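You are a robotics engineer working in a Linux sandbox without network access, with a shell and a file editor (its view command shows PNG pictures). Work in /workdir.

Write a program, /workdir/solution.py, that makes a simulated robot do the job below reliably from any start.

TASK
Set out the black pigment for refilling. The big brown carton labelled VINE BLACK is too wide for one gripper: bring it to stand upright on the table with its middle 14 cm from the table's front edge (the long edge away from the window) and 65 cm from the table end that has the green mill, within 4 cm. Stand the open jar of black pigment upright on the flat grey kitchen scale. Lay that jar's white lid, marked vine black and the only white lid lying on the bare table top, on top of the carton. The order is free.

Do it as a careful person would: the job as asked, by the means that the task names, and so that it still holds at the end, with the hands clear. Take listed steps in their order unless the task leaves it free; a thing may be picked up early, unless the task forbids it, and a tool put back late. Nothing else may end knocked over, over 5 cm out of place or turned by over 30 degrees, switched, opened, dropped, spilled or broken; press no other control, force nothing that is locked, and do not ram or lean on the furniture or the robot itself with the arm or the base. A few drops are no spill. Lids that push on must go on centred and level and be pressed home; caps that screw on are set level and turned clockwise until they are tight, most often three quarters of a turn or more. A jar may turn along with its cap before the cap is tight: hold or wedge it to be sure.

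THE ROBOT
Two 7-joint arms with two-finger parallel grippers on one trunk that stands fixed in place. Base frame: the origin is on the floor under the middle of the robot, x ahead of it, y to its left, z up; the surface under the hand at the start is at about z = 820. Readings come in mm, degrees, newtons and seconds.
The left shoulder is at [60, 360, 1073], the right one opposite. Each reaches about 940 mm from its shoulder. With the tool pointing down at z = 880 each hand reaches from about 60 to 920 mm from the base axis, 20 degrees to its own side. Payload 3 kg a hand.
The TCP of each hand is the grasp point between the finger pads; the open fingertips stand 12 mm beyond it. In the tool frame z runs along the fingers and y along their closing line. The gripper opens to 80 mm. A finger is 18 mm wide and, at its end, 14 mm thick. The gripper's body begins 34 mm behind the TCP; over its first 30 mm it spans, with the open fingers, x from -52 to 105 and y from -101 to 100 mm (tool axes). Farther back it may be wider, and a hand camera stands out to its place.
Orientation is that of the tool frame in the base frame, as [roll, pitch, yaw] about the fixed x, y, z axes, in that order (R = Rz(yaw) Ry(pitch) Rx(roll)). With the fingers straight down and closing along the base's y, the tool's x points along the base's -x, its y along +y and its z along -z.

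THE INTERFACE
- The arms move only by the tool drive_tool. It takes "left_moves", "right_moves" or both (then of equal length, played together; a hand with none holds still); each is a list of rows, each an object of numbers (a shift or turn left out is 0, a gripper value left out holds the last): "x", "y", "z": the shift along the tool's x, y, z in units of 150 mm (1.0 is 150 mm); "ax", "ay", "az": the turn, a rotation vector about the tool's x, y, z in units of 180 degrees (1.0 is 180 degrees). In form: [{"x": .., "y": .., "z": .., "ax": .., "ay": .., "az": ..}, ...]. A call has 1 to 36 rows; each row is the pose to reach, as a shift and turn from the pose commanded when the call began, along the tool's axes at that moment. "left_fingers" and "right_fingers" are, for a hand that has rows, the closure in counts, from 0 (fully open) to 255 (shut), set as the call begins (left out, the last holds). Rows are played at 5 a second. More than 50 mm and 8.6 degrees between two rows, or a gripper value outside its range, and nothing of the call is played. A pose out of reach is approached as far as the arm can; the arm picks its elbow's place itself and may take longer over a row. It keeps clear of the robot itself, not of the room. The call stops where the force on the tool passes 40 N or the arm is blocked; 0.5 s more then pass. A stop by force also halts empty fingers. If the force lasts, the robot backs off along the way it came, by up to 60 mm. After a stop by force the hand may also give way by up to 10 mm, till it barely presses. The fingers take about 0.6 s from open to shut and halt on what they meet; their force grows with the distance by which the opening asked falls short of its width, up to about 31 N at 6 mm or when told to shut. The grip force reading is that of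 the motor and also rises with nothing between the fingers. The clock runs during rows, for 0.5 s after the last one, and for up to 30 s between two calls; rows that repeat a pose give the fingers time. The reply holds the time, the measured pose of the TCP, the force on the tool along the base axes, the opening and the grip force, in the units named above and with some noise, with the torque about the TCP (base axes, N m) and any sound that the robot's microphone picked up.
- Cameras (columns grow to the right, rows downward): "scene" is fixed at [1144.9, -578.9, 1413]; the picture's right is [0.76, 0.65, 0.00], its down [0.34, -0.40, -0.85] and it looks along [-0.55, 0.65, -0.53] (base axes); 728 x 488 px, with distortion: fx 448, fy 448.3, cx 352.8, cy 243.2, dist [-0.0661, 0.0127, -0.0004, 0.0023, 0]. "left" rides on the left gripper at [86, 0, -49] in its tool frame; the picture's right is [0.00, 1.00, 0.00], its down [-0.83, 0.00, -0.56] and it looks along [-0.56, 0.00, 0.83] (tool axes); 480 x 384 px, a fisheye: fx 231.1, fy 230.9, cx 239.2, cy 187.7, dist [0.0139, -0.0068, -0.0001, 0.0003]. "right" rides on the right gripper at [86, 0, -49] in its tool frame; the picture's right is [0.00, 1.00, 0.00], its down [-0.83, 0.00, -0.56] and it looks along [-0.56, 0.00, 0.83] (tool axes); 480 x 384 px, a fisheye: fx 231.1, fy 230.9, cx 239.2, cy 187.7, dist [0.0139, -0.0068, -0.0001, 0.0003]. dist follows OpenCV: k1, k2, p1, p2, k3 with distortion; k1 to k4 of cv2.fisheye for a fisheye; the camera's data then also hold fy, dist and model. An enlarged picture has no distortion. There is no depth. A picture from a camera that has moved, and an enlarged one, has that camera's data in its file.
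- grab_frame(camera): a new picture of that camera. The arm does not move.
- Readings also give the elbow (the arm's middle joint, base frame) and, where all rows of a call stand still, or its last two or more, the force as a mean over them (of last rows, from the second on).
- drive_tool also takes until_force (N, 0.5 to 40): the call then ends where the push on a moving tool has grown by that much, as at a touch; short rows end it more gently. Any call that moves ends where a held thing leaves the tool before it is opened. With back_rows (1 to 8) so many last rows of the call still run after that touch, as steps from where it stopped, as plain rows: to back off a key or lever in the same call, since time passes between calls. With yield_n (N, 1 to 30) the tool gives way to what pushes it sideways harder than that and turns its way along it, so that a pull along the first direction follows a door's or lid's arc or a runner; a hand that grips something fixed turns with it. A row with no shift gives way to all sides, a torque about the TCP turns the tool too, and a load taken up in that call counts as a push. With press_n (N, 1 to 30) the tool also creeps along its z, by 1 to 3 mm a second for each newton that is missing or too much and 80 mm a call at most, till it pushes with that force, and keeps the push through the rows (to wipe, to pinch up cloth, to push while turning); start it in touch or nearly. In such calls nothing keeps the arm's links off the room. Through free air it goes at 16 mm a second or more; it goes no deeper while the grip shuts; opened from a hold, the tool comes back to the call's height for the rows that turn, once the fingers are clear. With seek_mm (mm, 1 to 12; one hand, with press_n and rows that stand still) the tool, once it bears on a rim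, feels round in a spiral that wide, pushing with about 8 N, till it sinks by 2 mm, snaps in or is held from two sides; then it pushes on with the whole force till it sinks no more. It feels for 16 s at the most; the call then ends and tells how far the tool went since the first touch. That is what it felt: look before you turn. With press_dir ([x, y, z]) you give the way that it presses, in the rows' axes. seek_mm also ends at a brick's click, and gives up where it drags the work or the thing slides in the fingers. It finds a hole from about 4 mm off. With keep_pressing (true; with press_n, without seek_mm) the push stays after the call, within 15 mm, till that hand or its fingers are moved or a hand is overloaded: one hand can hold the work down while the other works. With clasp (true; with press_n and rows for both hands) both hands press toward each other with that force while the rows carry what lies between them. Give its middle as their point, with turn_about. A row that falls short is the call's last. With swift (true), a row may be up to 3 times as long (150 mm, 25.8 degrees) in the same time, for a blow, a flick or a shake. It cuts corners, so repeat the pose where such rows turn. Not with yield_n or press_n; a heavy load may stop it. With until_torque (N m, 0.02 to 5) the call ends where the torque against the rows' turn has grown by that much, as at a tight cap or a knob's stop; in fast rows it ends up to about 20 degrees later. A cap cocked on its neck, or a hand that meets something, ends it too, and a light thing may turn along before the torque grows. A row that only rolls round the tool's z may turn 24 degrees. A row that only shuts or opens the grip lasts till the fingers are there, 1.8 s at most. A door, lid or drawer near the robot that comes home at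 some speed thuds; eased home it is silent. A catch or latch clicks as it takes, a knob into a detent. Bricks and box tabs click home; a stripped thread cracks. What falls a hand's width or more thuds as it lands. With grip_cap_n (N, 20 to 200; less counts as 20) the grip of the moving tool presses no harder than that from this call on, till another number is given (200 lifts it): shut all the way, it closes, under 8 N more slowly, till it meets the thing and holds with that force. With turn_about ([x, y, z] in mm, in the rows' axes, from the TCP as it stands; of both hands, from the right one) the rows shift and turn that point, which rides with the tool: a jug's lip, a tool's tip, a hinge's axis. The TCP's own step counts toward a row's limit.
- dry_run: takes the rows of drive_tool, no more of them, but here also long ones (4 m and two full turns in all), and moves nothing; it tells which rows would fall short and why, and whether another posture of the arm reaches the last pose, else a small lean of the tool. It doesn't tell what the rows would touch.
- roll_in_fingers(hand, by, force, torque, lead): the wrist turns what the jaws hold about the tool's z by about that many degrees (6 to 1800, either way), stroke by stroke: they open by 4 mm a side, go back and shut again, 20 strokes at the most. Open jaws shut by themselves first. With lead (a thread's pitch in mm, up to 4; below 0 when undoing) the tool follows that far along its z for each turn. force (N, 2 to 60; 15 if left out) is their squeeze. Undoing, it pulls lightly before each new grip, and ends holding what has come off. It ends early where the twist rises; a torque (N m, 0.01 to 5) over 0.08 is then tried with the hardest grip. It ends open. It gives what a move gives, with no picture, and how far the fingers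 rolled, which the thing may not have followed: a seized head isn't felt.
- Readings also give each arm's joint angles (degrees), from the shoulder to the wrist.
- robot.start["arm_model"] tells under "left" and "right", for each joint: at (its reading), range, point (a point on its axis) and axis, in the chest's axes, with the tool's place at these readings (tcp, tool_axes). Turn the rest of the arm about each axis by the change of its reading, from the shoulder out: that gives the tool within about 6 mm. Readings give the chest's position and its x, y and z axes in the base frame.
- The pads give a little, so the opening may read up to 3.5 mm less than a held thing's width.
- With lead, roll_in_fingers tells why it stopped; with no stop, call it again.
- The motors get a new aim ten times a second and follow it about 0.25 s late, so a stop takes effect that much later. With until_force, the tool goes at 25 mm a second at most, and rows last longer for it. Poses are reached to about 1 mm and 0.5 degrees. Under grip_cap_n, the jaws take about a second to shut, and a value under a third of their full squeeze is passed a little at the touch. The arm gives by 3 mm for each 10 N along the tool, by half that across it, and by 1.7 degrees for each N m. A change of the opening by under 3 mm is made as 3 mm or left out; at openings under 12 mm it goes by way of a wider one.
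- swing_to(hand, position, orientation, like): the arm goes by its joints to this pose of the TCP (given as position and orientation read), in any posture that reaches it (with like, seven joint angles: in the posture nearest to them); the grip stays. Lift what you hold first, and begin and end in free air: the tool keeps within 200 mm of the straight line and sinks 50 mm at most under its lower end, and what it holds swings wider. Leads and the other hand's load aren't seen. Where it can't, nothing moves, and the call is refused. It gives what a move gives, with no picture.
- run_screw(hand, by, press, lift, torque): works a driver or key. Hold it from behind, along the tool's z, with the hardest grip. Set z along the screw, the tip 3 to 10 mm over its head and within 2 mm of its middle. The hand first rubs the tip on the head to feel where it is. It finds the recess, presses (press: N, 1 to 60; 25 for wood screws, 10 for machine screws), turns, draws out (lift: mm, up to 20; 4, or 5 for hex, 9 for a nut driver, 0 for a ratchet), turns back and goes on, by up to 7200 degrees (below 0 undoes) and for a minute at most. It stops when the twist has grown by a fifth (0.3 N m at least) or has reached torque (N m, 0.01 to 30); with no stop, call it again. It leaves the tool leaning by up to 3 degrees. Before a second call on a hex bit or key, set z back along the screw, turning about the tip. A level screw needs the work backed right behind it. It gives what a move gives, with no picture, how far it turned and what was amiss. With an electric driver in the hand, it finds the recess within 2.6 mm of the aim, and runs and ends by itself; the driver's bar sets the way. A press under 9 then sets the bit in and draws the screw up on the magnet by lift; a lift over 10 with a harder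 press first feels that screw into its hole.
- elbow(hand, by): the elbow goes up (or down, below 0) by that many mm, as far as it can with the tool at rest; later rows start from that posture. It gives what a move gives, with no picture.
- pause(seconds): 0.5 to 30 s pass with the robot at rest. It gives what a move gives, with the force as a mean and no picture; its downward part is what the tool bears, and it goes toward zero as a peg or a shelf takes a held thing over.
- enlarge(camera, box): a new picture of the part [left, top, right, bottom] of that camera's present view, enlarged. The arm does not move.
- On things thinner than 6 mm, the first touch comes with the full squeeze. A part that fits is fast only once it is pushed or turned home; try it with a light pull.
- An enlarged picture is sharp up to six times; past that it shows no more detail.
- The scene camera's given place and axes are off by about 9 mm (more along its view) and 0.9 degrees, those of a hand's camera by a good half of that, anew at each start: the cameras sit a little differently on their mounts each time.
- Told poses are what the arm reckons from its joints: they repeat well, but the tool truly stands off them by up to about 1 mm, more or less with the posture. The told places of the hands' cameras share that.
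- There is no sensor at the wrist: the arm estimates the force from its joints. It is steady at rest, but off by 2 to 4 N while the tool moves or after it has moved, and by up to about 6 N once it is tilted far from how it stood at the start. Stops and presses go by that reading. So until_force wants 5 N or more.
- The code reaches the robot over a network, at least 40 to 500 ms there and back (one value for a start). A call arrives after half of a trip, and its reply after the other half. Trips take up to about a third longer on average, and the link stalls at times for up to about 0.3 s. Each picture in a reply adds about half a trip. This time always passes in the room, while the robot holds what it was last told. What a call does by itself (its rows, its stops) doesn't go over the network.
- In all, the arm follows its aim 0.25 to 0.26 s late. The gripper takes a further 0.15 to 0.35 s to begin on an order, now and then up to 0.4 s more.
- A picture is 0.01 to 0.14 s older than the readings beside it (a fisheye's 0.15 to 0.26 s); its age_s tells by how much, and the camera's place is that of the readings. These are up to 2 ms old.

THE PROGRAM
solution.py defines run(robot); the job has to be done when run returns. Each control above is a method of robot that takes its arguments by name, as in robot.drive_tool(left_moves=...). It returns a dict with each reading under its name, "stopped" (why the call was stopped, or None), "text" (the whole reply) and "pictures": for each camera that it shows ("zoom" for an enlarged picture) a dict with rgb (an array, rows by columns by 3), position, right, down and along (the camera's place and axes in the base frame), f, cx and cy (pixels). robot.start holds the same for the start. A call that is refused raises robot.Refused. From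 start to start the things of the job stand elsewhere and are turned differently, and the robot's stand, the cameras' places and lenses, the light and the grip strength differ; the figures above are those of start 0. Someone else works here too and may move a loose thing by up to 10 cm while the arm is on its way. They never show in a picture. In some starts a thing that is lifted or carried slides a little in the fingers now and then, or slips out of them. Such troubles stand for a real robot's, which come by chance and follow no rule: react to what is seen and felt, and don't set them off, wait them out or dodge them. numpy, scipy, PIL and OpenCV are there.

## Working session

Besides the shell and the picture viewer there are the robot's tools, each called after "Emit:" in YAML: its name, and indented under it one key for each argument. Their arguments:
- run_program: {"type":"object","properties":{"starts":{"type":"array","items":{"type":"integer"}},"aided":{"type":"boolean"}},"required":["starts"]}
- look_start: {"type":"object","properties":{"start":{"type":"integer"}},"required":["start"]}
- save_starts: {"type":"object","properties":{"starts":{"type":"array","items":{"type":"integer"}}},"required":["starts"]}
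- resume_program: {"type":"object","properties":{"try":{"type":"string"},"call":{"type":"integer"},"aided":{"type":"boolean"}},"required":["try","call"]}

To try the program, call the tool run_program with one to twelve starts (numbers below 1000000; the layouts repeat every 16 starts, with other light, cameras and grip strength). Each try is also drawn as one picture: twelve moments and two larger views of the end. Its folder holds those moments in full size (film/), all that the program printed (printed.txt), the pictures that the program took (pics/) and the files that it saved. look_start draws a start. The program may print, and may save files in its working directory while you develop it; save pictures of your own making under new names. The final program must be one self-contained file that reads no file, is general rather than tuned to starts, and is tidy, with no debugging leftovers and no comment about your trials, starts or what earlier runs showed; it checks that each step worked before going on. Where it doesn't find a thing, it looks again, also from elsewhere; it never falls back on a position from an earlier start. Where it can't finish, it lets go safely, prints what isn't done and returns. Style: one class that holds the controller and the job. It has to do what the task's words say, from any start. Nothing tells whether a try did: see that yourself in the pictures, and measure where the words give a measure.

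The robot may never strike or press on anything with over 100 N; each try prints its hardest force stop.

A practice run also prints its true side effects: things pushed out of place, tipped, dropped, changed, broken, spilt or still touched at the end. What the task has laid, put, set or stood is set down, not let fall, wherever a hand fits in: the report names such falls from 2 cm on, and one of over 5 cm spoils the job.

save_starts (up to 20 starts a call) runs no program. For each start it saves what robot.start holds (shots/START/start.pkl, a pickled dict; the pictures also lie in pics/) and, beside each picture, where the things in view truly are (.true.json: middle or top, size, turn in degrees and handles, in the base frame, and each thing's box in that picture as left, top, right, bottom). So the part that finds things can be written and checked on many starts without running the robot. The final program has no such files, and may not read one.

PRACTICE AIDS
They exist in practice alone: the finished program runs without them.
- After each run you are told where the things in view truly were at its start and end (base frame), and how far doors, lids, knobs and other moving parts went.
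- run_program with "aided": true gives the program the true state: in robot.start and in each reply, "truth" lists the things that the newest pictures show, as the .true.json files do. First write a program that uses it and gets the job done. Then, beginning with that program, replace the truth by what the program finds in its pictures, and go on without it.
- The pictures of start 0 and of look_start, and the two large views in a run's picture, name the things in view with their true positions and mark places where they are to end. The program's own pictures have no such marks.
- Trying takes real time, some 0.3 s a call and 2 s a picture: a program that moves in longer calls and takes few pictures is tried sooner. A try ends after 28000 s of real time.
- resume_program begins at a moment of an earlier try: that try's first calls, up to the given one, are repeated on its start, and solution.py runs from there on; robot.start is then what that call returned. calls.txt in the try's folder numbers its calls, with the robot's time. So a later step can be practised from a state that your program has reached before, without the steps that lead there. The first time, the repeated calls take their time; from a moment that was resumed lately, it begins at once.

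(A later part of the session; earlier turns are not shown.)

```bash
cd /workdir && sed -n 283,345p dev/f_job.py; cat dev/d_things.py
```

```text
        return clasps[costs.argmin()]

    def confirm_carton(self, within=12.0):
        """Makes sure that the carton still stands where it was seen, and takes its place anew."""
        seen = self.find_again(self.carton)
        if not seen or length(seen.xy - self.carton.xy) > within or abs(wrap(seen.yaw - self.carton.yaw, 180)) > within / 3:
            raise RuntimeError("the carton is not where it was")
        return seen.xy

    def hand_gap(self):
        return length(self.pose("left")[0] - self.pose("right")[0])

    def upward_force(self):
        return sum(self.readings[f"{hand}_force"][2] for hand in HANDS)

    def between_hands(self):
        return (self.pose("left")[0] + self.pose("right")[0]) / 2

    def shift_clasped(self, offset, force=CLASP_FORCE):
        """Shifts both hands while they press toward each other; tells why they were stopped."""
        return self.glide({hand: (self.pose(hand)[0] + offset,) for hand in HANDS}, 28, clasp=True, press_n=force)

    def carry_carton(self, clasp):
        """Clasps the carton, takes it along just over the table for as long as the clasp holds, and stands it down."""
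        unloaded = self.upward_force()
        trouble = self.shift_clasped(0, 8) or self.shift_clasped(0)
        gap, touching = self.hand_gap(), self.clasp_poses(clasp, clasp.places[0], 0)
        if abs(gap - length(touching["left"][0] - touching["right"][0])) > 12:
            trouble = "the hands did not meet the carton's edges"
        trouble = trouble or self.shift_clasped(CLASP_LIFT * UP)
        for xy in clasp.places[1:]:
            trouble = trouble or self.shift_clasped(at_height(xy - self.between_hands()[:2], 0.0))
            if abs(self.hand_gap() - gap) > 8:
                trouble = trouble or "the carton has shifted between the hands"
        for _ in range(int(CLASP_LIFT / 4) + 1):
            if unloaded - self.upward_force() < 5:
                break
            self.shift_clasped(-4 * UP)
        self.shift_clasped(0, 6)
        self.carton.xy = self.between_hands()[:2]
        if trouble:
            raise RuntimeError(trouble)

    def set_out_carton(self):
        clasp = self.plan_clasp()
        self.tried_clasps.append((clasp.edge, clasp.skew, clasp.lean))
        self.swing_both(self.clasp_poses(clasp, self.carton.xy, CLASP_GAP, TRAVEL_HEIGHT))
        if not self.in_reach(self.clasp_paths(clasp)):
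            raise RuntimeError("the arms would fall short")
        xy = self.confirm_carton()
        try:
            self.move(self.clasp_poses(clasp, xy, CLASP_GAP), 50, until_force=10)
            xy = self.confirm_carton()
            self.set_fingers(HANDS, CLASP_OPENING)
            self.move(self.clasp_poses(clasp, xy, 10), 40, until_force=8)
            self.carry_carton(clasp)
        finally:
            self.set_fingers(HANDS, FULL_OPENING)
            middle = self.between_hands()
            self.glide(self.clasp_poses(clasp, middle[:2], CLASP_GAP, middle[2] - self.table_z), 30)
            self.rise(HANDS)

    # ------------------------------------------------------------ the jar and the lid
# ---------------------------------------------------------------- the things

def log_colours(view):
    """Log colours of a view, relative to its middling brightness and to the tint of its grey and white parts."""
    colours = np.log(blur(view.rgb, 0.7) + 10)
    lit = colours[::3, ::3][view.rgb[::3, ::3].min(axis=2) > 25]
    warmth = lit[:, 0] - lit[:, 2]
    low, high = np.percentile(warmth, (5, 25))
    tint = lit[(warmth >= low) & (warmth <= high)].mean(axis=0)
    return colours - (tint - tint.mean()) - np.median(colours[view.free > 0])


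def ramp(values, low, high):
    return np.clip((values - low) / (high - low), 0, 1)


def roughness(view):
    shade = np.log(view.rgb.mean(axis=2) + 10)
    return np.sqrt(blur((blur(shade, 0.9) - blur(shade, 1.8)) ** 2, 1.5))


def peaks(score, places, least, apart):
    """The local maxima of a score above a limit, best first, as (xy, score)."""
    found = []
    cells = np.argwhere((score > least) & (score == ndimage.maximum_filter(score, 5)))
    for cell in sorted(map(tuple, cells), key=lambda cell: -score[cell]):
        if all(length(places[cell] - xy) > apart for xy, _ in found):
            found.append((places[cell], float(score[cell])))
    return found


def mouth_contrast(views, places, floor, mouth=21.0, inner=25.5, fill=22.0):
    """How much each place looks like an open jar standing at the height floor, and the colour in it.

    The pigment shows where the mouth and the pigment's surface overlap, and the glass round it is lighter.
    """
    spokes = heading(np.arange(0, 360, 22.5)).T
    contrast = np.zeros(places.shape[:-1] + (len(spokes),))
    colour, total = np.zeros(places.shape[:-1] + (3,)), np.zeros(places.shape[:-1])
    rim = floor + JAR_HEIGHT
    for view in views:
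        weight = ramp(steepness(view, at_height(places, rim)), 0.5, 1.0) ** 2 * sample(view, at_height(places, rim))[1]
        near = weight > 0.01
        if not near.any():
            continue
        shrink = (view.position[2] - rim) / (view.position[2] - floor - fill)
        shift = (view.position[:2] - places[near]) * (1 - shrink)
        offset = length(shift)[:, None] + 1e-6
        middle = shift / offset * (mouth + np.maximum(-mouth, offset - inner * shrink)) / 2
        border = np.inf
        for centre, radius in ((-middle, mouth), (shift - middle, inner * shrink)):
            along = centre @ spokes.T
            border = np.minimum(border, along + np.sqrt(np.maximum(radius ** 2 - length(centre)[:, None] ** 2 + along ** 2, 0)))
        colours = log_colours(view)
        (core, _), (inside, _), (outside, seen) = (
            sample(view, at_height((places[near] + middle)[:, None] + reach[..., None] * spokes, rim), colours)
            for reach in (border / 2, border - 2.5, border + 2.3 + offset / 12))
        weight = weight[near] * seen.all(axis=1)
        contrast[near] += weight[:, None] * (outside.min(axis=2) - inside.min(axis=2))
        colour[near] += weight[:, None] * core.mean(axis=1)
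        total[near] += weight
    total = total[..., None] + 1e-6
    return contrast / total, colour / total


def find_jars(views, area, floor):
    """The open jars that stand at the height floor; the lower a jar's tone, the blacker its pigment."""
    def rate(places):
        contrast, colour = mouth_contrast(views, places, floor)
        return np.sort(contrast, axis=-1)[..., 1:8].mean(axis=-1), contrast.mean(axis=-1), colour

    places = grid(area, 2.5)
    rough = peaks(rate(places)[0], places, 0.06, 1.75 * JAR_RADIUS)[:70]
    if not rough:
        return []
    places = np.array([grid(square(xy, 3), 0.5).reshape(-1, 2) for xy, _ in rough])
    jars = []
    for nearby, all_round, overall, colour in zip(places, *rate(places)):
        best = overall.argmax()
        pale = colour[best].max() > 0.55
        if all_round[best] > (0.08 if pale else 0.25):
            jars.append(SimpleNamespace(xy=nearby[best], floor=floor, radius=JAR_RADIUS, height=JAR_HEIGHT,
                                        score=all_round[best], tone=colour[best].max() + np.ptp(colour[best])))
    return jars


def blackest(jars):
    return min((jar for jar in jars if jar.tone < -0.55 and jar.score > 0.5), key=lambda jar: jar.tone, default=None)


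def find_lids(views, area, floor):
    """The white discs of the lid's size that lie at the height floor with nothing white round them."""
    spokes = heading(np.arange(0, 360, 22.5)).T
    top = floor + LID_HEIGHT

    def rate(places):
        marks, total = np.zeros(places.shape[:-1] + (3,)), np.zeros(places.shape[:-1])
        for view in views:
            middles = at_height(places, top)
            weight = ramp(steepness(view, middles), 0.35, 1.0) ** 2 * sample(view, middles)[1]
            near = weight > 0.01
            if not near.any():
                continue
            wall = (view.position[:2] - places[near]) * LID_HEIGHT / (view.position[2] - floor)
            outline = LID_RADIUS + np.maximum(wall @ spokes.T, 0)
            whiteness = log_colours(view).min(axis=2)
            (inside, _), (outside, seen), (around, _) = (
                sample(view, at_height(places[near][:, None] + reach[..., None] * spokes, top), whiteness)
                for reach in (np.full_like(outline, LID_RADIUS - 2.5), outline + 3, outline + 16))
            weight = weight[near] * seen.all(axis=1)
            rim = np.sort(inside - outside, axis=1)
            apart = np.median(inside, axis=1) - np.sort(around, axis=1)[:, -5:].mean(axis=1)
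            marks[near] += weight[:, None] * np.column_stack([rim[:, 1:8].mean(axis=1), rim.mean(axis=1), apart])
            total[near] += weight
        return marks / (total[..., None] + 1e-6)

    places = grid(area, 3.0)
    lids = []
    for xy, _ in peaks(rate(places)[..., 0], places, 0.15, LID_RADIUS)[:8]:
        nearby = grid(square(xy, 4), 0.5).reshape(-1, 2)
        marks = rate(nearby)
        best = marks[:, 1] > 0.97 * marks[:, 1].max()
        rim, _, apart = marks[best].mean(axis=0)
        lids.append(SimpleNamespace(xy=nearby[best].mean(axis=0), floor=floor, radius=LID_RADIUS, height=LID_HEIGHT,
                                    score=min(rim, apart)))
    return lids


def clearest(things, least):
    return max((thing for thing in things if thing.score > least), key=lambda thing: thing.score, default=None)


def outline_steps(view, image, poses, size, floor, spread):
    """How an image falls off across the outline of an upright block, for poses (x, y, yaw), and where that shows."""
    signs = np.array([s for s in product((-1, 0, 1), repeat=3) if np.count_nonzero(s) == 2])
    runs = 1 - np.abs(signs)
    local = (signs[:, None] + np.linspace(-0.8, 0.8, 9)[:, None] * runs[:, None]) * size / 2
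    axes, middles = turn("z", poses[:, 2:]), at_height(poses, floor + size[2] / 2)
    eye = np.einsum("kij,ki->kj", axes, view.position - middles)
    on_outline = (eye[:, None] * signs > size / 2).sum(axis=2) == 1
    offsets = np.einsum("kij,epj->kepi", axes, local)
    sight = middles[:, None, None] + offsets - view.position
    outward = np.cross(np.einsum("kij,ej->kei", axes, runs)[:, :, None], sight)
    reach = spread * np.hypot(length(sight), 250) / view.focal[0]
    outward *= (np.sign((outward * offsets).sum(axis=-1)) * reach / (length(outward) + 1e-9))[..., None]
    (inside, seen_in), (outside, seen_out) = (sample(view, view.position + sight + side * outward, image)
                                              for side in (-1, 1))
    seen = seen_in & seen_out & on_outline[..., None]
    return (inside - outside).reshape(len(poses), -1), seen.reshape(len(poses), -1)


def guess_blocks(views, area, size, floor, likeness, last_seen, step=4.0):
    """Poses (x, y, yaw) for an upright block of a known size: its last one, then where the views look most like it."""
    places = grid(area, step)
    tops = at_height(places, floor + size[2])
    votes, count = np.zeros((2,) + places.shape[:2])
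    for view in views:
        image = likeness(view)
        (top, seen), (foot, foot_seen) = sample(view, tops, image), sample(view, at_height(places, floor), image)
        weight = seen * ramp(steepness(view, tops), 0.15, 0.6)
        votes, count = votes + weight * top * (1 - 0.3 * foot_seen * (1 - foot)), count + weight
    votes = ((votes / (count + 0.2)) ** 2).astype(np.float32)
    cells = grid(square((0, 0), step * np.ceil(length(size[:2]) / 2 / step + 8)), step)
    guesses, poses = [], [np.array([*last_seen.xy, last_seen.yaw])] if last_seen else []
    for yaw in range(0, 180, 5):
        beyond = (np.abs(cells @ turn("z", yaw)[:2, :2]) - size[:2] / 2).max(axis=2)
        top, margin = beyond < 0, (beyond > 0) & (beyond < 20)
        fit = cv2.filter2D(votes, -1, top / top.sum() - 0.6 * margin / margin.sum(), borderType=cv2.BORDER_CONSTANT)
        guesses += [(score, np.array([*xy, yaw])) for xy, score in peaks(fit, places, max(0.1, fit.max() / 2), 60)[:3]]
    for _, pose in sorted(guesses, key=lambda guess: -guess[0]):
        if all(length((pose - other)[:2]) > 40 or abs(wrap(pose[2] - other[2], 180)) > 25 for other in poses):
            poses.append(pose)
    return poses


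def fit_block(views, guesses, size, floor, tint):
    """The block whose outline fits the views best from one of the guessed poses, or None.

    Its score is the share of the outline at which the tint (weights of the log colours) does fall off.
    """
    images = [log_colours(view) @ tint for view in views]
    nudges = np.array(list(product((0, -1, 1), repeat=3))) * [1, 1, 0.7]
    blocks = []
    for pose in guesses:
        for spread, stride in ((7, 4), (3, 2), (1.8, 0.7)):
            for _ in range(8):
                steps, seen = (np.hstack(part) for part in zip(*(
                    outline_steps(view, image, pose + stride * nudges, size, floor, spread)
                    for view, image in zip(views, images))))
                best = ((np.tanh(steps / 0.5) * seen).sum(axis=1) / (seen.sum(axis=1) + 5)).argmax()
                pose = pose + stride * nudges[best]
                if best == 0:
                    break
        score = (seen[best] & (steps[best] > 0.1)).sum() / (seen[best].sum() + 5)
        blocks.append(SimpleNamespace(xy=pose[:2], yaw=wrap(pose[2], 180), size=size, floor=floor, score=score))
    return clearest(blocks, 0.65)


def find_carton(views, area, floor, last_seen):
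    """The carton, smooth and brown."""
    def likeness(view):
        return ramp(log_colours(view) @ [1, 0, -1], 0.3, 0.45) * ramp(-roughness(view), -0.03, -0.015)

    guesses = guess_blocks(views, area, CARTON, floor, likeness, last_seen)
    return fit_block(views, guesses[:8], CARTON, floor, [1.0, 0.25, -1.0])


def find_scale(views, area, floor, last_seen):
    """The scale, smooth and grey; the middle of its pan lies away from the end with the greenish display."""
    def likeness(view):
        return ramp(-np.ptp(log_colours(view), axis=2), -0.25, -0.15) * ramp(-roughness(view), -0.022, -0.01)

    plate = np.array([*SCALE[:2], 2.0])
    under = floor + SCALE[2] - plate[2]
    guesses = guess_blocks(views, area, plate, under, likeness, last_seen)
    scale = fit_block(views, guesses[:6], plate, under, [-2.0, 0.0, 3.0])
    if scale:
        ends = at_height([grid(square(scale.xy + side * DISPLAY_OFFSET * heading(scale.yaw), 18), 3)
                          for side in (1, -1)], floor + SCALE[2])
        greens, seen = (np.array(part) for part in zip(*(sample(view, ends, log_colours(view) @ [-1, 2, -1])
                                                         for view in views)))
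        first, second = (greens * seen).sum(axis=(0, 2, 3)) / (seen.sum(axis=(0, 2, 3)) + 1)
        scale.pan = scale.xy + np.sign(first - second) * PAN_OFFSET * heading(scale.yaw)
        scale.size, scale.floor = SCALE, floor
    return scale
```

```bash
cd /workdir && cat dev/c_table.py dev/e_plan.py dev/debug.py; cat tmp/lk.py tmp/sum.py; cat dev/load.py
```

```text
# ---------------------------------------------------------------- the table

def table_grain(view, z):
    """A view's fine texture laid out on the map at the height z, and where it can be trusted."""
    points = at_height(grid(MAP_AREA, MAP_STEP), z)
    shade, seen = sample(view, points, np.log(blur(view.rgb.mean(axis=2), 0.6) + 12))
    seen = ndimage.binary_erosion(seen & (steepness(view, points) > 0.55), iterations=3)
    return (blur(shade, 0.8) - blur(shade, 2.2)) * seen, seen


def match_grain(first, second, patch=9, search=11, stride=16):
    """Pairs of places at which two laid-out views show the same bit of table."""
    reach = patch + search
    usable = ndimage.minimum_filter(first[1], 2 * patch + 1, mode="constant")
    usable &= ndimage.minimum_filter(second[1], 2 * reach + 1, mode="constant")
    pairs = []
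    for i, j in np.argwhere(usable[::stride, ::stride]) * stride:
        score = cv2.matchTemplate(second[0][i - reach:i + reach + 1, j - reach:j + reach + 1],
                                  first[0][i - patch:i + patch + 1, j - patch:j + patch + 1], cv2.TM_CCOEFF_NORMED)
        a, b = np.unravel_index(score.argmax(), score.shape)
        if score[a, b] < 0.7 or not (0 < a < 2 * search and 0 < b < 2 * search):
            continue
        fine = [(lo - hi) / (2 * (lo - 2 * mid + hi) - 1e-9) for lo, mid, hi in
                (score[a - 1:a + 2, b], score[a, b - 1:b + 2])]
        pairs.append([[i, j], [i + a - search + fine[0], j + b - search + fine[1]]])
    return np.reshape(pairs, (-1, 2, 2)) * MAP_STEP + MAP_AREA[:2]


def calibrate(views, z):
    """The mount errors of both hand cameras and the table's height that make the views agree on the table."""
    grains = [table_grain(view, z) for view in views]
    links = []
    for a, b in combinations(range(len(views)), 2):
        pairs = match_grain(grains[a], grains[b])
        if len(pairs):
            links.append([(views[k], camera_rays(views[k], project(views[k], at_height(pairs[:, side], z))))
                          for side, k in enumerate((a, b))])
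    spread = np.array([4.0, 4.0, 4.0, 0.5, 0.5, 0.5] * 2 + [3.0])

    def misfit(unknown):
        for view in views:
            mount_camera(view, unknown[:6] if view.hand == "left" else unknown[6:12])
        gaps = [np.subtract(*(hit_level(view.position, rays @ view.axes.T, TABLE_Z + unknown[12])
                              for view, rays in link)).ravel() for link in links]
        return np.concatenate(gaps + [unknown / spread])

    best = least_squares(misfit, np.zeros(13), loss="soft_l1", x_scale=spread).x
    best = least_squares(misfit, best, loss="cauchy", f_scale=0.8, x_scale=spread).x
    misfit(best)
    return {"left": best[:6], "right": best[6:12]}, TABLE_Z + best[12]


def table_agreement(views, z):
    """For each cell of the map, how well the views agree: high on bare table, 0 off it, NaN where unseen."""
    grains = [table_grain(view, z) for view in views]
    total, count = np.zeros((2,) + grains[0][0].shape)
    for a, b in combinations(range(len(views)), 2):
        if length(views[a].position - views[b].position) > 70:
            (first, first_seen), (second, second_seen) = grains[a], grains[b]
            total += 2 * first * second / (first ** 2 + second ** 2 + 2e-4)
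            count += first_seen & second_seen
    return np.where(count > 0, total / np.maximum(count, 1), np.nan)


def find_edge(places, agreement, angles, band=40):
    """The table edge whose inward normal is one of the angles, as (angle, offset), or None if none is clear."""
    on_table = agreement - 0.22
    best = None
    for angle in angles:
        depth = places @ heading(angle)
        beyond = np.cumsum(np.bincount(np.round(depth - depth.min()).astype(int), on_table))
        if best is None or beyond.min() < best[0]:
            best = (beyond.min(), angle, depth.min() + beyond.argmin() + 0.5)
    _, angle, offset = best
    depth = places @ heading(angle) - offset
    outside, inside = agreement[(depth < 0) & (depth > -band)], agreement[(depth > 0) & (depth < band)]
    if min(len(outside), len(inside)) < 1000 or inside.mean() - outside.mean() < 0.2:
        return None
    return angle, offset


def find_table_corner(views, z):
    """The front corner at the mill's end, which is to the robot's right, and the way in from the front edge."""
    agreement = table_agreement(views, z)
    seen = np.isfinite(agreement)
    places, agreement = grid(MAP_AREA, MAP_STEP)[seen], agreement[seen]
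    front = find_edge(places, agreement, np.arange(-15, 15.1, 0.25))
    if front is None:
        return None
    strip = np.abs(places @ heading(front[0]) - front[1] - 160) < 150
    end = find_edge(places[strip], agreement[strip], [front[0] + 90])
    if end is None:
        return None
    return SimpleNamespace(xy=front[1] * heading(front[0]) + end[1] * heading(end[0]), yaw=front[0])


# ---------------------------------------------------------------- the arms

def make_arm(start, hand):
    """An arm's model in the base frame, with joint limits that also keep the elbow from straightening."""
    model, chest, chest_axes = start["arm_model"][hand], np.array(start["chest position"]), np.array(start["chest axes"])
    low, high = np.array(model["range"], float).T
    low[3] = LEAST_ELBOW_BEND
    points = chest + model["point"] @ chest_axes
    return SimpleNamespace(at=np.array(model["at"]), low=low, high=high, side=1 if hand == "left" else -1,
                           points=points, axes=model["axis"] @ chest_axes, shoulder=points[0, :2],
                           tcp=chest + model["tcp"] @ chest_axes,
                           tool=Rotation.from_matrix((model["tool_axes"] @ chest_axes).T).as_matrix())


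def posture_of(arm, joints):
    """For rows of joint angles: a point on each joint's axis, that axis, and the tool's pose."""
    turned, shift = np.tile(np.eye(3), (len(joints), 1, 1)), np.zeros((len(joints), 3))
    points, axes = [], []
    for point, axis, angles in zip(arm.points, arm.axes, (joints - arm.at).T):
        points.append(turned @ point + shift)
        axes.append(turned @ axis)
        turned = turned @ Rotation.from_rotvec(angles[:, None] * axis, degrees=True).as_matrix()
        shift = points[-1] - turned @ point
    return SimpleNamespace(joints=joints, points=np.stack(points, axis=1), axes=np.stack(axes, axis=1),
                           tcp=turned @ arm.tcp + shift, tool=turned @ arm.tool)


def reach_for(arm, joints, tcp, axes, lever=300.0):
    """The postures that reach rows of poses with the least change of the joints, and the joints' room to spare.

    That room is below 0 where the pose cannot be reached so.
    """
    joints, errors = joints.copy(), np.full(len(joints), np.inf)
    rows = np.arange(len(joints))
    for _ in range(25):
        posture = posture_of(arm, joints[rows])
        spin = Rotation.from_matrix(axes[rows] @ posture.tool.transpose(0, 2, 1)).as_rotvec()
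        miss = np.hstack([(tcp[rows] - posture.tcp) / lever, spin])
        effect = np.dstack([np.cross(posture.axes, posture.tcp[:, None] - posture.points) / lever, posture.axes])
        stride = miss * np.minimum(1, 0.2 / (length(miss) + 1e-9))[:, None]
        change = effect @ np.linalg.solve(effect.transpose(0, 2, 1) @ effect + 0.004 * np.eye(6), stride[..., None])
        joints[rows] += np.degrees(change[..., 0])
        joints[:, 3] = np.maximum(joints[:, 3], arm.low[3])
        before, errors[rows] = errors[rows], length(miss) * lever
        rows = rows[(errors[rows] > 0.5) & (errors[rows] < before - 0.05)]
        if not len(rows):
            break
    posture = posture_of(arm, joints)
    posture.spare = np.where(errors < 1, np.minimum(joints - arm.low, arm.high - joints).min(axis=1), -1.0)
    return posture


def plain_joints(arm, tcp, axes):
    """Joint angles for rows of poses, with the elbow up."""
    toward, middle = tcp - arm.points[0], (arm.low[6] + arm.high[6]) / 2
    joints = np.tile([0.0, 20.0, 0.0, 90.0, 0.0, 70.0, middle], (len(tcp), 1))
    joints[:, 0] = -arm.side * bearing(toward)
    rough = posture_of(arm, joints)
    rest = Rotation.from_matrix(axes @ rough.tool.transpose(0, 2, 1)).as_quat()
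    joints[:, 6] += 2 * np.degrees(np.arctan2((rest[:, :3] * rough.axes[:, 6]).sum(axis=1), rest[:, 3]))
    joints = reach_for(arm, joints, tcp, axes).joints
    joints[:, 6] = middle + wrap(joints[:, 6] - middle)
    return joints


def on_tool(posture, balls):
    """Balls (x, y, z, radius) given in the tool's axes, in the base frame for each posture."""
    balls = np.broadcast_to(balls, (len(posture.tcp),) + np.shape(balls)[-2:])
    return np.dstack([posture.tcp[:, None] + balls[..., :3] @ posture.tool.transpose(0, 2, 1), balls[..., 3]])


def finger_balls(posture, openings):
    section = ((0, 12), (14, 12), (0, -4), (14, -4), (20, -9), (26, -15), (26, -34))
    shut = np.array([[(x, side * y, z, 0) for x, (y, z) in product((-9, 0, 9), section)] for side in (-1, 1)])
    spread = np.repeat([(0, -0.5, 0, 0), (0, 0.5, 0, 0)], shut.shape[1], axis=0)
    return on_tool(posture, shut.reshape(-1, 4) + np.multiply.outer(openings, spread))


def arm_balls(arm, posture):
    """Balls that stand for the gripper's body, the wrist and the forearm, which bulges toward the other arm."""
    body = [*product((-30, 0, 30), np.linspace(-101, 101, 9), (-34, -80, -125), [0]),
            *product((-52, 65, 85, 105), (-22, 0, 22), (-34, -80), [0]), (0, 0, -140, 80), (0, 0, -207, 60)]
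    wrist, back, inward = posture.points[:, 5], arm.side * posture.axes[:, 4], -arm.side * posture.axes[:, 5]
    forearm = [np.column_stack([wrist + along * back + aside * inward, np.full(len(wrist), FOREARM_RADIUS)])
               for along, aside in product(range(0, 281, 40), (0, 40, 80))]
    return np.hstack([on_tool(posture, body), np.stack(forearm, axis=1)])


# ---------------------------------------------------------------- room to move

def corner_gap(first, second):
    """The distance from a right-angled corner, given how far a point lies beyond each of its sides."""
    return np.hypot(np.maximum(first, 0), np.maximum(second, 0)) + np.minimum(np.maximum(first, second), 0)


def side_gap(thing, xy):
    """How far places are from a block's or a round thing's sides; below 0 within them."""
    if hasattr(thing, "radius"):
        return length(xy - thing.xy) - thing.radius
    beyond = np.abs((xy - thing.xy) @ turn("z", thing.yaw)[:2, :2]) - thing.size[:2] / 2
    return corner_gap(beyond[..., 0], beyond[..., 1])


def top_of(thing):
    return thing.floor + (thing.height if hasattr(thing, "radius") else thing.size[2])


def clearance(balls, things):
    """The least gap between each row of balls (x, y, z, radius) and things."""
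    least = np.full(balls.shape[:-2], np.inf)
    for thing in things:
        gaps = corner_gap(side_gap(thing, balls[..., :2]), balls[..., 2] - top_of(thing)) - balls[..., 3]
        least = np.minimum(least, gaps.min(axis=-1))
    return least


def tightness(room, least, ease):
    """A cost that grows as room shrinks and is infinite below the least room."""
    return np.where(room < least, np.inf, 20 * np.exp(-np.maximum(room, least) / ease))


def places_along(corners, apart):
    """The corners of a way with enough places put in between that none are farther apart than given."""
    legs = [np.linspace(first, second, int(length(second - first) / apart) + 2)[1:]
            for first, second in zip(corners, corners[1:])]
    return np.vstack([corners[0], *legs])


def plan_route(start, goal, room, step=6.0):
    """Corners of a way over the table that keeps off things; room tells the free gap at rows of places."""
    low = start - step * np.round((start - np.minimum(start, goal) + 200) / step)
    places = grid((*low, *(np.maximum(start, goal) + 200)), step)
    cells = np.arange(places[..., 0].size).reshape(places.shape[:2])
    places, inner = places.reshape(-1, 2), cells[2:-2, 2:-2].ravel()
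    tolls = 1 + 200 * np.exp(-np.maximum(room(places), -30) / 6)

    def cost(first, second):
        points = places_along([first, second], 2)
        between = ((points[1:] + points[:-1]) / 2 - low) / step
        return ndimage.map_coordinates(tolls[cells], between.T, order=1).mean() * length(second - first)

    ends = np.concatenate([inner + i * cells.shape[1] + j for i, j in
                           ((0, 1), (1, -2), (1, -1), (1, 0), (1, 1), (1, 2), (2, -1), (2, 1))])
    starts = np.resize(inner, ends.shape)
    costs = length(places[ends] - places[starts]) * (tolls[ends] + tolls[starts]) / 2
    first, cell = (length(places - xy).argmin() for xy in (start, goal))
    _, before = dijkstra(sparse.csr_matrix((costs, (starts, ends)), (len(places),) * 2), directed=False,
                         indices=first, return_predecessors=True)
    way = [np.asarray(goal, float)]
    while cell != first and before[cell] != first:
        cell = before[cell]
        way.append(places[cell])
    way = [np.asarray(start, float)] + way[::-1]
    spent = np.cumsum([0] + [cost(a, b) for a, b in zip(way, way[1:])])
    corners = [0]
    while corners[-1] < len(way) - 1:
        here = corners[-1]
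        corners.append(next(k for k in range(len(way) - 1, here, -1)
                            if cost(way[here], way[k]) <= 1.05 * (spent[k] - spent[here]) + 25))
    return [way[k] for k in corners]




# ---- development harness
import pickle as _pk, time as _tm
def run(robot):
    log=open('log.txt','w'); stocks=[]
    def P(*a): print(*a,file=log,flush=True)
    def r1(v): return [round(float(x),1) for x in v]
    def truth(r):
        out=[];seen=set()
        for t in r.get('truth',[]):
            n=t['name']
            if n in('stock carton','jar lid','pigment jar') and n not in seen:
                seen.add(n); out.append('%s %s y%d t%d'%(n.split()[-1],[int(x) for x in t['centre']],t['yaw'],t['tilt']))
        return out
    class W:
        start=robot.start; Refused=robot.Refused; n=0; last=[]
        def __getattr__(s,name):
            def f(**kw):
                try: r=getattr(robot,name)(**kw); W.n+=1
                except robot.Refused as e: P('  REFUSED',name,kw.get('hand'),kw.get('position'),e); raise
                tr=truth(r); ch=[t for t in tr if t not in W.last]; W.last=tr or W.last
                if name=='drive_tool':
                    hs=[h for h in HANDS if h+'_moves' in kw]
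                    P('  #%d t%.0f n%d'%(W.n,r['t'],len(kw[hs[0]+'_moves'])),' '.join('%s=%s'%(k[-7:],v) for k,v in kw.items() if 'moves' not in k),*['%s%s F%s w%.1f'%(h[0].upper(),r1(r[h+'_position']),[round(x) for x in r[h+'_force']],r[h+'_width']) for h in hs],'STOP '+r['stopped'].replace('the force on the tool changed by as much as was asked','TOUCH').split(';')[0][:130] if r['stopped'] else '',*ch)
                    if 'short' in r['text'] or 'sound' in r['text'].lower(): P('  TEXT',[x for x in r['text'].split('\n') if 'short' in x or 'sound' in x.lower()])
                elif name=='swing_to': h=kw['hand']; P('  #%d t%.0f swing'%(W.n,r['t']),h[0].upper(),r1(r[h+'_position']),'dq',[round(a-b) for a,b in zip(r[h+'_joint angles'],kw['like'])],r['stopped'] or '',*ch)
                elif name=='dry_run': P('  #%d dry'%W.n,r['text'][:200])
                elif ch: P('  #%d'%W.n,name,*ch)
                return r
            return f
    def desc(t): return t and '%s z%.0f s%.2f%s'%(r1(t.xy),t.floor,t.score,' y%.1f'%t.yaw if hasattr(t,'yaw') else ' tone%.2f'%t.tone if hasattr(t,'tone') else '')
    class D(PigmentJob):
        def look(s,hands=HANDS):
            v=super().look(hands); stocks.append((W.n,[SimpleNamespace(**{**vars(x),'rgb':x.rgb.astype(np.uint8)}) for x in v],s.readings.get('truth'),s.table_z,{k:v for k,v in s.readings.items() if k not in('pictures','truth')})); return v
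        def take_stock(s,v):
            t=_tm.process_time(); r=super().take_stock(v)
            P('STOCK',len(v),'goal',s.corner and r1(s.carton_goal()),'| carton',desc(s.carton),'| scale',desc(s.scale),'| jar',desc(s.jar),'| lid',desc(s.lid),'| others',len(s.other_jars),'%.1fs'%(_tm.process_time()-t)); return r
        def take(s,g,th):
            P('GRASP',g.hand,'tw',g.twist,'lean',g.lean,'open',g.opening,'cost %.1f'%g.cost,[[int(x[0][0]),int(x[0][1])] for x in g.stations[1:-1]]); super().take(g,th)
        def plan_clasp(s):
            c=super().plan_clasp(); P('CLASP',round(c.yaw),c.edge,c.skew,c.lean,[[int(x) for x in a] for a in c.places]); return c
    for nm in ('find_carton','find_jars','find_lids','find_scale'):
        def wrapf(fn,nm=nm):
            def g(v,*a):
                r=fn(v,*a)
                if len(v)<=2: P('  SEE',nm,[desc(x) for x in (r if isinstance(r,list) else [r])][:3])
                return r
            return g
        globals()[nm]=wrapf(globals()[nm])
    import builtins
    globals()['print']=lambda *a,**k: (builtins.print(*a,**k), 'file' in k or builtins.print('PRINT',*a,file=log))
    class F(D):
        def survey(s):
            s.T={}; s.note(robot.start); return []
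        def note(s,r):
            T={}
            for t in r['truth']: T.setdefault(t['name'],t)
            s.T.update(T)
        def look_round(s): s.note(s.readings); s.take_stock([])
        def take_stock(s,v):
            T=s.T; z=820.; s.corner=SimpleNamespace(xy=np.array(T['table front']['top'][:2])-[125,1000],yaw=0.)
            rnd=lambda c,r,h:SimpleNamespace(xy=np.array(c[:2],float),floor=z if c[2]<850 else c[2]-h/2,radius=r,height=h)
            s.carton=SimpleNamespace(xy=np.array(T['stock carton']['centre'][:2]),yaw=wrap(T['stock carton']['yaw'],180),size=CARTON,floor=z)
            s.scale=SimpleNamespace(xy=s.corner.xy+[385,580],yaw=-3.,size=SCALE,floor=z)
            s.jar=s.lid=None; return True
        def confirm_carton(s):
            try: super().confirm_carton()
            except RuntimeError as e: P('  (would fail)',e)
            s.note(s.readings); xy=np.array(s.T['stock carton']['centre'][:2])
            if length(xy-s.carton.xy)>10: raise RuntimeError('moved')
            return xy
    t0=_tm.time(); job=(F if MODE=='fast' else D)(W())
    try: job.work(TRIES)
    finally:
        P('real',round(_tm.time()-t0)); _pk.dump((job.mount_error,stocks),open('looks.pkl','wb'))
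exec(open('/workdir/dev/load.py').read())
def looks(d):
    err,st=pickle.load(open(d+'/looks.pkl','rb'))
    out=[]
    for n,V,truth,z,rd in st:
        for v in V:
            v.rgb=v.rgb.astype(np.float32); mount_camera(v,err[v.hand])
        out.append(SimpleNamespace(n=n,V=V,truth=truth,z=st[-1][3],rd=rd))
    return out
import sys,re,glob
for d in sorted(glob.glob('/workdir/runs/%s_*'%sys.argv[1]),key=lambda d:int(d.split('start')[-1])):
    t=open(d+'/log.txt').read()
    mn=lambda pat:min([float(x) for x in re.findall(pat,t)] or [9])
    print(d.split('_')[-1],'min: C%.2f S%.2f J%.2f tone%.2f L%.2f | see C%.2f J%.2f L%.2f S%.2f'%(mn(r'\| carton \S+ \S+ \S+ s(\S+)'),mn(r'\| scale \S+ \S+ \S+ s(\S+)'),mn(r'\| jar \S+ \S+ \S+ s(\S+)'),mn(r'\| jar \S+ \S+ \S+ \S+ tone-(\S+)'),mn(r'\| lid \S+ \S+ \S+ s(\S+)'),*[mn(r"SEE find_%s \['\S+ \S+ \S+ s([\d.]+)"%k) for k in('carton','jars','lids','scale')]),
      'None:',re.findall(r'(\w+) \[?None',t), 'maxtilt',{k:max([int(x) for x in re.findall(k+r' \[[^\]]*\] y\S+ t(\d+)',t)] or [0]) for k in('carton','jar','lid')}, 'TEXT',t.count('TEXT'),'STOPs',[x[:70] for x in re.findall(r'STOP [^:]*: (.*)',t) if 'TOUCH' not in x])
import glob, pickle, json, time, sys
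for _f in sorted(glob.glob('/workdir/dev/[a-h]_*.py')): exec(compile(open(_f).read(),_f,'exec'))
sys.path.insert(0,'/workdir/tmp')
from mont import mont
np.set_printoptions(precision=2,suppress=True,linewidth=200)
def mk(h,pic,st,err=np.zeros(6)):
    return make_view(h,pic,np.array(st[h+'_position']),Rotation.from_euler('xyz',st[h+'_orientation'],degrees=True).as_matrix(),st[h+'_width'],err)
def load(d):
    L=pickle.load(open(d+'/views.pkl','rb')); s=L[0]
    V=[mk(h,s['pictures'][h],s) for h in HANDS]+[mk(r['cam'],r['pictures'][r['cam']],r['state']) for r in L[1:] if 'state' in r]
    T={}
    for t in s['truth']: T.setdefault(t['name'],t)
    return V,T
DIRS=sorted(glob.glob('/workdir/runs/009_*'))+['/workdir/runs/008_start7']
def cached():
    return pickle.load(open('/workdir/tmp/cal.pkl','rb'))
def bgr(a): return np.clip(a,0,255).astype(np.uint8)[...,::-1].copy()
```

```bash
cd /workdir && cat tmp/mock.py; ls runs | tail -40; ls runs/015_21; ls runs/015_21/* | head -30
```

```text
exec(open('/workdir/tmp/lk.py').read())
import copy
# layout offsets relative to the table front
CL=pickle.load(open('/workdir/tmp/cluster_rel.pkl','rb'))
def rnd(xy,r,h,z=820.): return SimpleNamespace(xy=np.array(xy[:2],float),floor=z,radius=r,height=h)
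class Mock:
    class Refused(Exception): pass
    def __init__(s,n):
        s.start=pickle.load(open('/workdir/shots/%d/start.pkl'%n,'rb'))
        T={}
        for f in sorted(glob.glob('/workdir/shots/%d/pics/*.true.json'%n),key=lambda f:'scene' not in f):
            d=json.load(open(f)); d=d if isinstance(d,list) else next(v for v in d.values() if isinstance(v,list))
            for t in d: T.setdefault(t['name'],t)
        f=np.array(T['table front']['top'][:2],float)
        s.corner=SimpleNamespace(xy=f-[125,1000],yaw=0.)
        s.carton=SimpleNamespace(xy=np.array(T['stock carton']['centre'][:2],float),yaw=wrap(T['stock carton']['yaw'],180),size=CARTON,floor=820.)
        s.scale=SimpleNamespace(xy=f+[260,-420],yaw=-3.,size=SCALE,floor=820.,pan=f+[278,-421])
        s.jar=rnd(T['pigment jar']['centre'],27.5,47); s.lid=rnd(f+[245,-240],28,10)
        s.others=[rnd(f+c,27.5,47) for c in CL]
        s.arm={h:make_arm(s.start,h) for h in HANDS}
        for a in s.arm.values(): a.low[3]=31
        s.q={h:np.array([s.start[h+'_joint angles']],float) for h in HANDS}; s.w={h:80. for h in HANDS}; s.notes=[]; s.held=None; s.phase=''
    def read(s,stop=None):
        r={'stopped':stop}
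        for h in HANDS:
            p=posture_of(s.arm[h],s.q[h]); r[h+'_position']=p.tcp[0]; r[h+'_orientation']=Rotation.from_matrix(p.tool[0]).as_euler('xyz',degrees=True); r[h+'_width']=s.w[h]; r[h+'_force']=[0,0,0]; r[h+'_joint angles']=s.q[h][0]
        return r
    def check(s,h,Q,kind):
        p=posture_of(s.arm[h],Q); B=arm_balls(s.arm[h],p); F=finger_balls(p,[s.w[h]]*len(Q))
        tall=[s.carton]+([s.lid] if s.lid.floor>900 and s.phase!='lid' else [])
        if kind=='swing':
            c=min(clearance(B,tall).min(),clearance(F,tall).min())
            if c<25: s.notes.append('swing %s %s %.0f'%(s.phase,h[0],c))
        elif s.phase=='carton':
            c=clearance(B,s.others+[s.jar,s.scale]).min()
            if c<4: s.notes.append('clasp-arm %.0f'%c)
        else:
            c=clearance(B,tall).min(); d=clearance(B,s.others+[s.scale]).min(); e=clearance(F,s.others+(tall if s.phase=='jar' else [])).min()
            if c<6 or d<3 or e<0: s.notes.append('%s %s carton %.0f low %.0f fing %.0f'%(s.phase,h[0],c,d,e))
    def track(s,h,rows):
        p=posture_of(s.arm[h],s.q[h]); q=s.q[h]; Q=[q[0]]
        for r in rows:
            tcp=p.tcp[0]+p.tool[0]@np.array([r['x'],r['y'],r['z']])*150; ax=p.tool[0]@Rotation.from_rotvec(np.array([r['ax'],r['ay'],r['az']])*np.pi).as_matrix()
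            n=reach_for(s.arm[h],q,tcp[None],ax[None])
            if n.spare[0]<0: return np.array(Q),False
            q=n.joints; Q.append(q[0])
        return np.array(Q),True
    def dry_run(s,**kw):
        return {'text':'every row is in reach' if all(s.track(h,kw[h+'_moves'])[1] for h in HANDS if h+'_moves' in kw) else 'short'}
    def drive_tool(s,**kw):
        for h in HANDS:
            if h+'_moves' in kw:
                if h+'_fingers' in kw: s.w[h]=max(80*(1-kw[h+'_fingers']/255),53 if s.phase!='carton' else 0); continue
                rows=kw[h+'_moves']; Q,ok=s.track(h,rows[2:-1:3]+rows[-1:]); s.q[h]=Q[-1:]; s.check(h,Q,'drive')
                if not ok: s.notes.append('short '+s.phase)
        return s.read()
    def swing_to(s,hand,position,orientation,like):
        n=reach_for(s.arm[hand],np.array([like]),np.array([position]),turn('xyz',orientation)[None])
        if n.spare[0]<0: s.notes.append('refused'); raise s.Refused('no way')
        s.check(hand,np.linspace(s.q[hand][0],n.joints[0],25),'swing'); s.q[hand]=n.joints
        return s.read()
class J(PigmentJob):
    def look(s,hands=HANDS): return []
    def survey(s):
        for p in EDGE_LOOKS+WORK_LOOKS[:2]: s.look_from(p)
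        s.corner=s.robot.corner; return []
    def take_stock(s,v):
        r=s.robot; s.carton,s.scale,s.jar,s.lid,s.other_jars=r.carton,r.scale,r.jar,r.lid,r.others; return True
    def find_again(s,b): return b
    def sight(s,h,t,*a): return t.xy
    def touch_down(s,h,low): s.glide({h:(at_height(s.pose(h)[0],low+8),)},50); return True
    def set_out_carton(s):
        s.robot.phase='carton'; super().set_out_carton()
    def carry_carton(s,c):
        s.info.append('C(%d,%d,%d)'%(c.edge,c.skew,c.lean)); s.glide(s.clasp_poses(c,c.places[0],0),50); super().carry_carton(c)
    def take(s,g,th):
        s.robot.phase='jar' if th is s.jar else 'lid'
        s.info.append('%s(%s %d %d c%.1f%s)'%(s.robot.phase[0].upper(),g.hand[0],g.twist,g.lean,g.cost,' '+str(g.stations[-1][0].astype(int)) if g.stations[-1][1]<825 else ''))
        super().take(g,th); th.xy,th.floor=g.stations[-1]
def trial(n,seed=None):
    m=Mock(n); moved=''
    if seed is not None:
        g=np.random.default_rng(seed); name=('carton','jar','lid')[seed%3]; th=getattr(m,name)
        while True:
            xy=th.xy+g.uniform(50,100)*heading(g.uniform(0,360)); r=82 if name=='carton' else 28
            if min(side_gap(o,xy) for o in m.others+[m.carton,m.scale,m.jar,m.lid] if o is not th)>r+10 and xy[0]-m.corner.xy[0]>r-15: break
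        th.xy=xy; moved='%s->%s'%(name,xy.astype(int))
    j=J(m); j.info=[]; out=[]
    globals()['print']=lambda *a:out.append(a[0]); t=time.time()
    try: j.work(3)
    finally: del globals()['print']
    print(n,seed,moved,*j.info,'|',*dict.fromkeys(o[-45:] for o in out),'|',*dict.fromkeys(m.notes),'%.0fs'%(time.time()-t),flush=True)
if __name__=='__main__':
    for a in sys.argv[1:]:
        if a[0]=='s': trial(int(a[1:])%16,int(a[1:]))
        else: trial(int(a))
007_start2
007_start8
007_start9
008_start7
009_start0
009_start1
009_start11
009_start12
009_start13
009_start14
009_start2
009_start31
009_start4
009_start5
010_start0
011_start2
011_start6
012_start6
012_start9
013_start0
013_start9
014_start1
014_start11
014_start15
014_start2
014_start3
014_start4
014_start6
015_start17
015_start21
015_start23
015_start24
015_start26
015_start27
015_start28
015_start29
015_start30
015_start32
015_start35
015_start36ls: cannot access 'runs/015_21': No such file or directory
ls: cannot access 'runs/015_21/*': No such file or directory
```

```bash
cd /workdir && grep -E "STOCK|PRINT|GRASP|SEE find_lids" runs/015_start24/log.txt | cut -c1-330; echo; grep -E "STOCK|PRINT|GRASP" runs/015_start21/log.txt | cut -c1-330; echo; grep -n -B8 -A6 "passes\|40 N\|passed" runs/015_start32/log.txt | cut -c1-260 | head -50
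```

```text
STOCK 12 goal [467.6, -101.0] | carton [490.4, 81.3] z819 s0.97 y10.8 | scale [714.3, -173.3] z819 s0.95 y-3.4 | jar [688.4, 425.0] z819 s1.07 tone-1.10 | lid [699.6, 9.3] z819 s0.82 | others 31 7.7s
STOCK 4 goal [467.6, -101.0] | carton [466.4, -100.5] z819 s0.93 y12.1 | scale [716.4, -173.2] z819 s0.89 y-2.4 | jar [688.4, 425.0] z819 s1.15 tone-1.22 | lid [699.1, 9.8] z819 s0.85 | others 30 4.7s
GRASP right tw 90 lean 0 open 80.0 cost 0.7 [[699, 9], [647, -14], [466, -100]]
  SEE find_lids ['[697.8, 10.3] z819 s0.75']
  SEE find_lids ['[698.6, 9.9] z819 s0.76']
STOCK 4 goal [467.6, -101.0] | carton [466.4, -100.5] z819 s0.94 y12.5 | scale [717.1, -173.1] z819 s0.89 y-2.9 | jar [688.4, 425.5] z819 s1.14 tone-1.22 | lid [924.5, -211.4] z819 s0.37 | others 30 5.0s
GRASP right tw 180 lean -32 open 80.0 cost 8.3 [[924, -211], [660, -147], [466, -100]]
  SEE find_lids []
PRINT Setback with the lid on the carton: it is not where it was
STOCK 4 goal [467.6, -101.0] | carton [465.7, -99.8] z819 s0.93 y12.5 | scale [717.2, -172.3] z819 s0.89 y-2.4 | jar [688.4, 425.5] z819 s1.13 tone-1.22 | lid [924.0, -211.1] z819 s0.37 | others 30 5.1s
GRASP right tw 170 lean -32 open 80.0 cost 12.0 [[923, -211], [660, -147], [465, -99]]
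  SEE find_lids []
PRINT Setback with the lid on the carton: it is not where it was
STOCK 4 goal [467.6, -101.0] | carton [466.4, -100.4] z819 s0.94 y12.5 | scale [713.0, -170.8] z819 s0.90 y-4.3 | jar [688.4, 425.0] z819 s1.13 tone-1.18 | lid [924.1, -211.4] z819 s0.39 | others 30 5.4s
GRASP right tw 180 lean -32 open 80.0 cost 15.7 [[924, -211], [660, -147], [466, -100]]
  SEE find_lids []
PRINT Setback with the lid on the carton: it is not where it was
STOCK 4 goal [467.6, -101.0] | carton [466.4, -100.4] z819 s0.93 y12.0 | scale [712.4, -170.2] z819 s0.89 y-4.3 | jar [688.4, 425.5] z819 s1.13 tone-1.22 | lid [923.8, -211.1] z819 s0.37 | others 30 4.7s
GRASP right tw 170 lean -32 open 80.0 cost 19.7 [[923, -211], [660, -147], [466, -100]]
  SEE find_lids []
PRINT Setback with the lid on the carton: it is not where it was
STOCK 4 goal [467.6, -101.0] | carton [466.4, -100.4] z819 s0.94 y12.9 | scale [715.7, -172.8] z819 s0.90 y-2.9 | jar [688.9, 425.0] z819 s1.14 tone-1.21 | lid [924.2, -211.0] z819 s0.37 | others 30 4.8s
GRASP left tw 250 lean 0 open 80.0 cost 1.5 [[688, 425], [592, 377], [544, 203], [652, 77], [710, 10]]
STOCK 4 goal [467.6, -101.0] | carton [466.4, -100.4] z819 s0.94 y11.9 | scale [716.4, -172.7] z819 s0.89 y-2.4 | jar [708.4, 7.5] z819 s0.92 tone-0.99 | lid [924.3, -211.3] z819 s0.37 | others 30 4.6s
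GRASP right tw 80 lean 0 open 80.0 cost 0.1 [[708, 7], [734, -173]]
STOCK 4 goal [467.6, -101.0] | carton [466.4, -100.4] z819 s0.94 y12.3 | scale [716.4, -173.3] z819 s0.90 y-3.3 | jar [734.4, -173.3] z837 s1.33 tone-1.18 | lid [924.1, -211.3] z819 s0.38 | others 30 4.6s
PRINT Not done: the lid on the carton

STOCK 12 goal [467.6, -101.0] | carton [553.7, 85.4] z819 s0.98 y-11.3 | scale [717.1, -172.9] z819 s0.88 y-2.5 | jar [732.9, 421.0] z819 s0.91 tone-1.22 | lid [700.7, 9.9] z819 s0.62 | others 29 12.4s
PRINT Setback with the carton at its place: stopped in row 3 (right hand): the force on the tool changed by as much as was asked; the commanded pose now lies on the row's line, as far along as the tool got
STOCK 4 goal [467.6, -101.0] | carton [596.4, 11.3] z819 s0.94 y-14.2 | scale [714.6, -170.3] z819 s0.73 y-4.4 | jar [733.4, 421.0] z819 s0.99 tone-1.21 | lid [700.4, 9.7] z819 s0.66 | others 29 5.1s
STOCK 4 goal [467.6, -101.0] | carton [468.5, -100.7] z819 s0.95 y-13.8 | scale [715.0, -171.2] z819 s0.96 y-3.9 | jar [732.9, 421.5] z819 s1.02 tone-1.24 | lid [700.0, 10.0] z819 s0.95 | others 29 5.5s
GRASP left tw 80 lean -8 open 80.0 cost 0.9 [[700, 10], [648, -14], [468, -100]]
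STOCK 4 goal [467.6, -101.0] | carton [468.6, -100.7] z819 s0.95 y-13.8 | scale [717.1, -172.4] z819 s0.89 y-2.4 | jar [732.9, 421.5] z819 s1.06 tone-1.23 | lid None | others 29 5.1s
STOCK 6 goal [467.6, -101.0] | carton [468.0, -100.0] z819 s0.97 y-14.3 | scale [718.4, -172.4] z819 s0.93 y-2.3 | jar [733.4, 421.5] z819 s0.94 tone-1.23 | lid [462.6, -94.1] z1009 s0.77 | others 27 7.0s
GRASP left tw 80 lean -8 open 80.0 cost 1.8 [[733, 421], [649, 397], [541, 229], [631, 79], [720, 10]]
STOCK 4 goal [467.6, -101.0] | carton [468.7, -100.7] z819 s0.95 y-13.8 | scale [717.2, -172.3] z819 s0.89 y-2.8 | jar [721.9, 10.5] z819 s0.93 tone-1.13 | lid None | others 29 4.7s
STOCK 6 goal [467.6, -101.0] | carton [468.0, -100.0] z819 s0.97 y-14.3 | scale [718.5, -173.0] z819 s0.93 y-2.7 | jar [721.9, 10.5] z819 s0.92 tone-1.13 | lid [462.3, -94.0] z1009 s0.76 | others 27 7.2s
GRASP right tw 70 lean 0 open 80.0 cost 0.1 [[721, 10], [736, -173]]
STOCK 4 goal [467.6, -101.0] | carton [468.7, -100.7] z819 s0.95 y-13.8 | scale [715.1, -171.9] z819 s0.95 y-3.4 | jar [737.6, -172.9] z837 s1.25 tone-1.08 | lid None | others 29 4.6s
STOCK 6 goal [467.6, -101.0] | carton [468.1, -100.0] z819 s0.97 y-14.3 | scale [718.4, -172.5] z819 s0.92 y-2.8 | jar [737.4, -173.0] z837 s1.27 tone-1.08 | lid [462.4, -94.1] z1009 s0.77 | others 27 7.6s
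PRINT Done.

23-  #40 t83 n9 clasp=True press_n=25.0 L[627.8, 45.5, 970.3] F[14, 21, -12] w51.8 R[588.7, -92.7, 968.3] F[-19, -23, -11] w52.1  carton [610, -23, 928] y-137 t1
24-  #41 t88 n21 clasp=True press_n=25.0 L[591.3, -33.1, 971.0] F[17, 21, -11] w52.0 R[551.8, -170.1, 967.6] F[-20, -24, -10] w52.6  carton [573, -101, 928] y-138 t1
25-  #42 t89 n6 clasp=True press_n=25.0 L[591.1, -33.3, 967.2] F[16, 22, -10] w51.9 R[552.0, -170.6, 964.0] F[-20, -24, -9] w52.4  carton [573, -102, 925] y-138 t1
26-  #43 t91 n6 clasp=True press_n=25.0 L[591.1, -33.3, 963.1] F[15, 20, -9] w51.9 R[552.0, -170.9, 959.7] F[-19, -23, -9] w52.2  carton [573, -102, 920] y-137 t1
27-  #44 t93 n6 clasp=True press_n=25.0 L[591.3, -33.1, 958.9] F[15, 21, -11] w51.8 R[551.7, -170.6, 956.1] F[-19, -24, -8] w52.2  carton [573, -102, 917] y-138 t1
28-  #45 t95 n6 clasp=True press_n=25.0 L[592.0, -32.2, 956.5] F[15, 23, -7] w51.8 R[552.6, -169.4, 955.7] F[-19, -20, 1] w52.4  carton [573, -101, 915] y-138 t0
29-  #46 t97 n6 clasp=True press_n=25.0 L[592.7, -32.2, 955.6] F[16, 22, -1] w51.9 R[553.1, -169.0, 955.5] F[-18, -20, 11] w52.5  carton [574, -101, 915] y-138 t0
30-  #47 t99 n6 clasp=True press_n=6 L[586.7, -30.4, 955.7] F[5, 6, -3] w50.8 R[552.6, -174.7, 954.4] F[-9, -4, 4] w50.8  carton [570, -103, 915] y-134 t0
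31:  #48 t100 n6 fingers=0 fingers=0 L[584.8, -32.6, 955.8] F[-2, -1, -2] w79.8 R[553.1, -174.9, 954.2] F[-2, -1, 0] w79.8 STOP stopped in row 1 (left hand): the force on the tool passed its limit at 40 N (the readings are from after the stop) carton [571, -10
32-  #49 t104 n15  L[585.2, 22.5, 954.8] F[-2, -1, -1] w64.8 R[552.6, -230.6, 955.0] F[-3, 0, 1] w79.8 
33-  #50 t107 n11  L[585.7, 22.4, 1110.4] F[-2, -1, 0] w64.8 R[552.4, -230.3, 1110.1] F[-2, -2, -1] w79.8 
34-  #51 t111 swing L [729.8, 370.3, 1115.1] dq [-1, 0, 1, 0, 0, 0, 0] 
35-  #52 t116 swing R [720.5, -169.7, 1119.8] dq [1, 0, -1, 0, 0, 0, 0] 
36-  #56 t120 swing L [659.9, 129.5, 1140.4] dq [-1, 0, 1, 0, 0, 0, 0] 
37-  #57 t122 swing R [540.0, -229.8, 1170.0] dq [3, 0, -2, 0, -1, 0, 0] 
```

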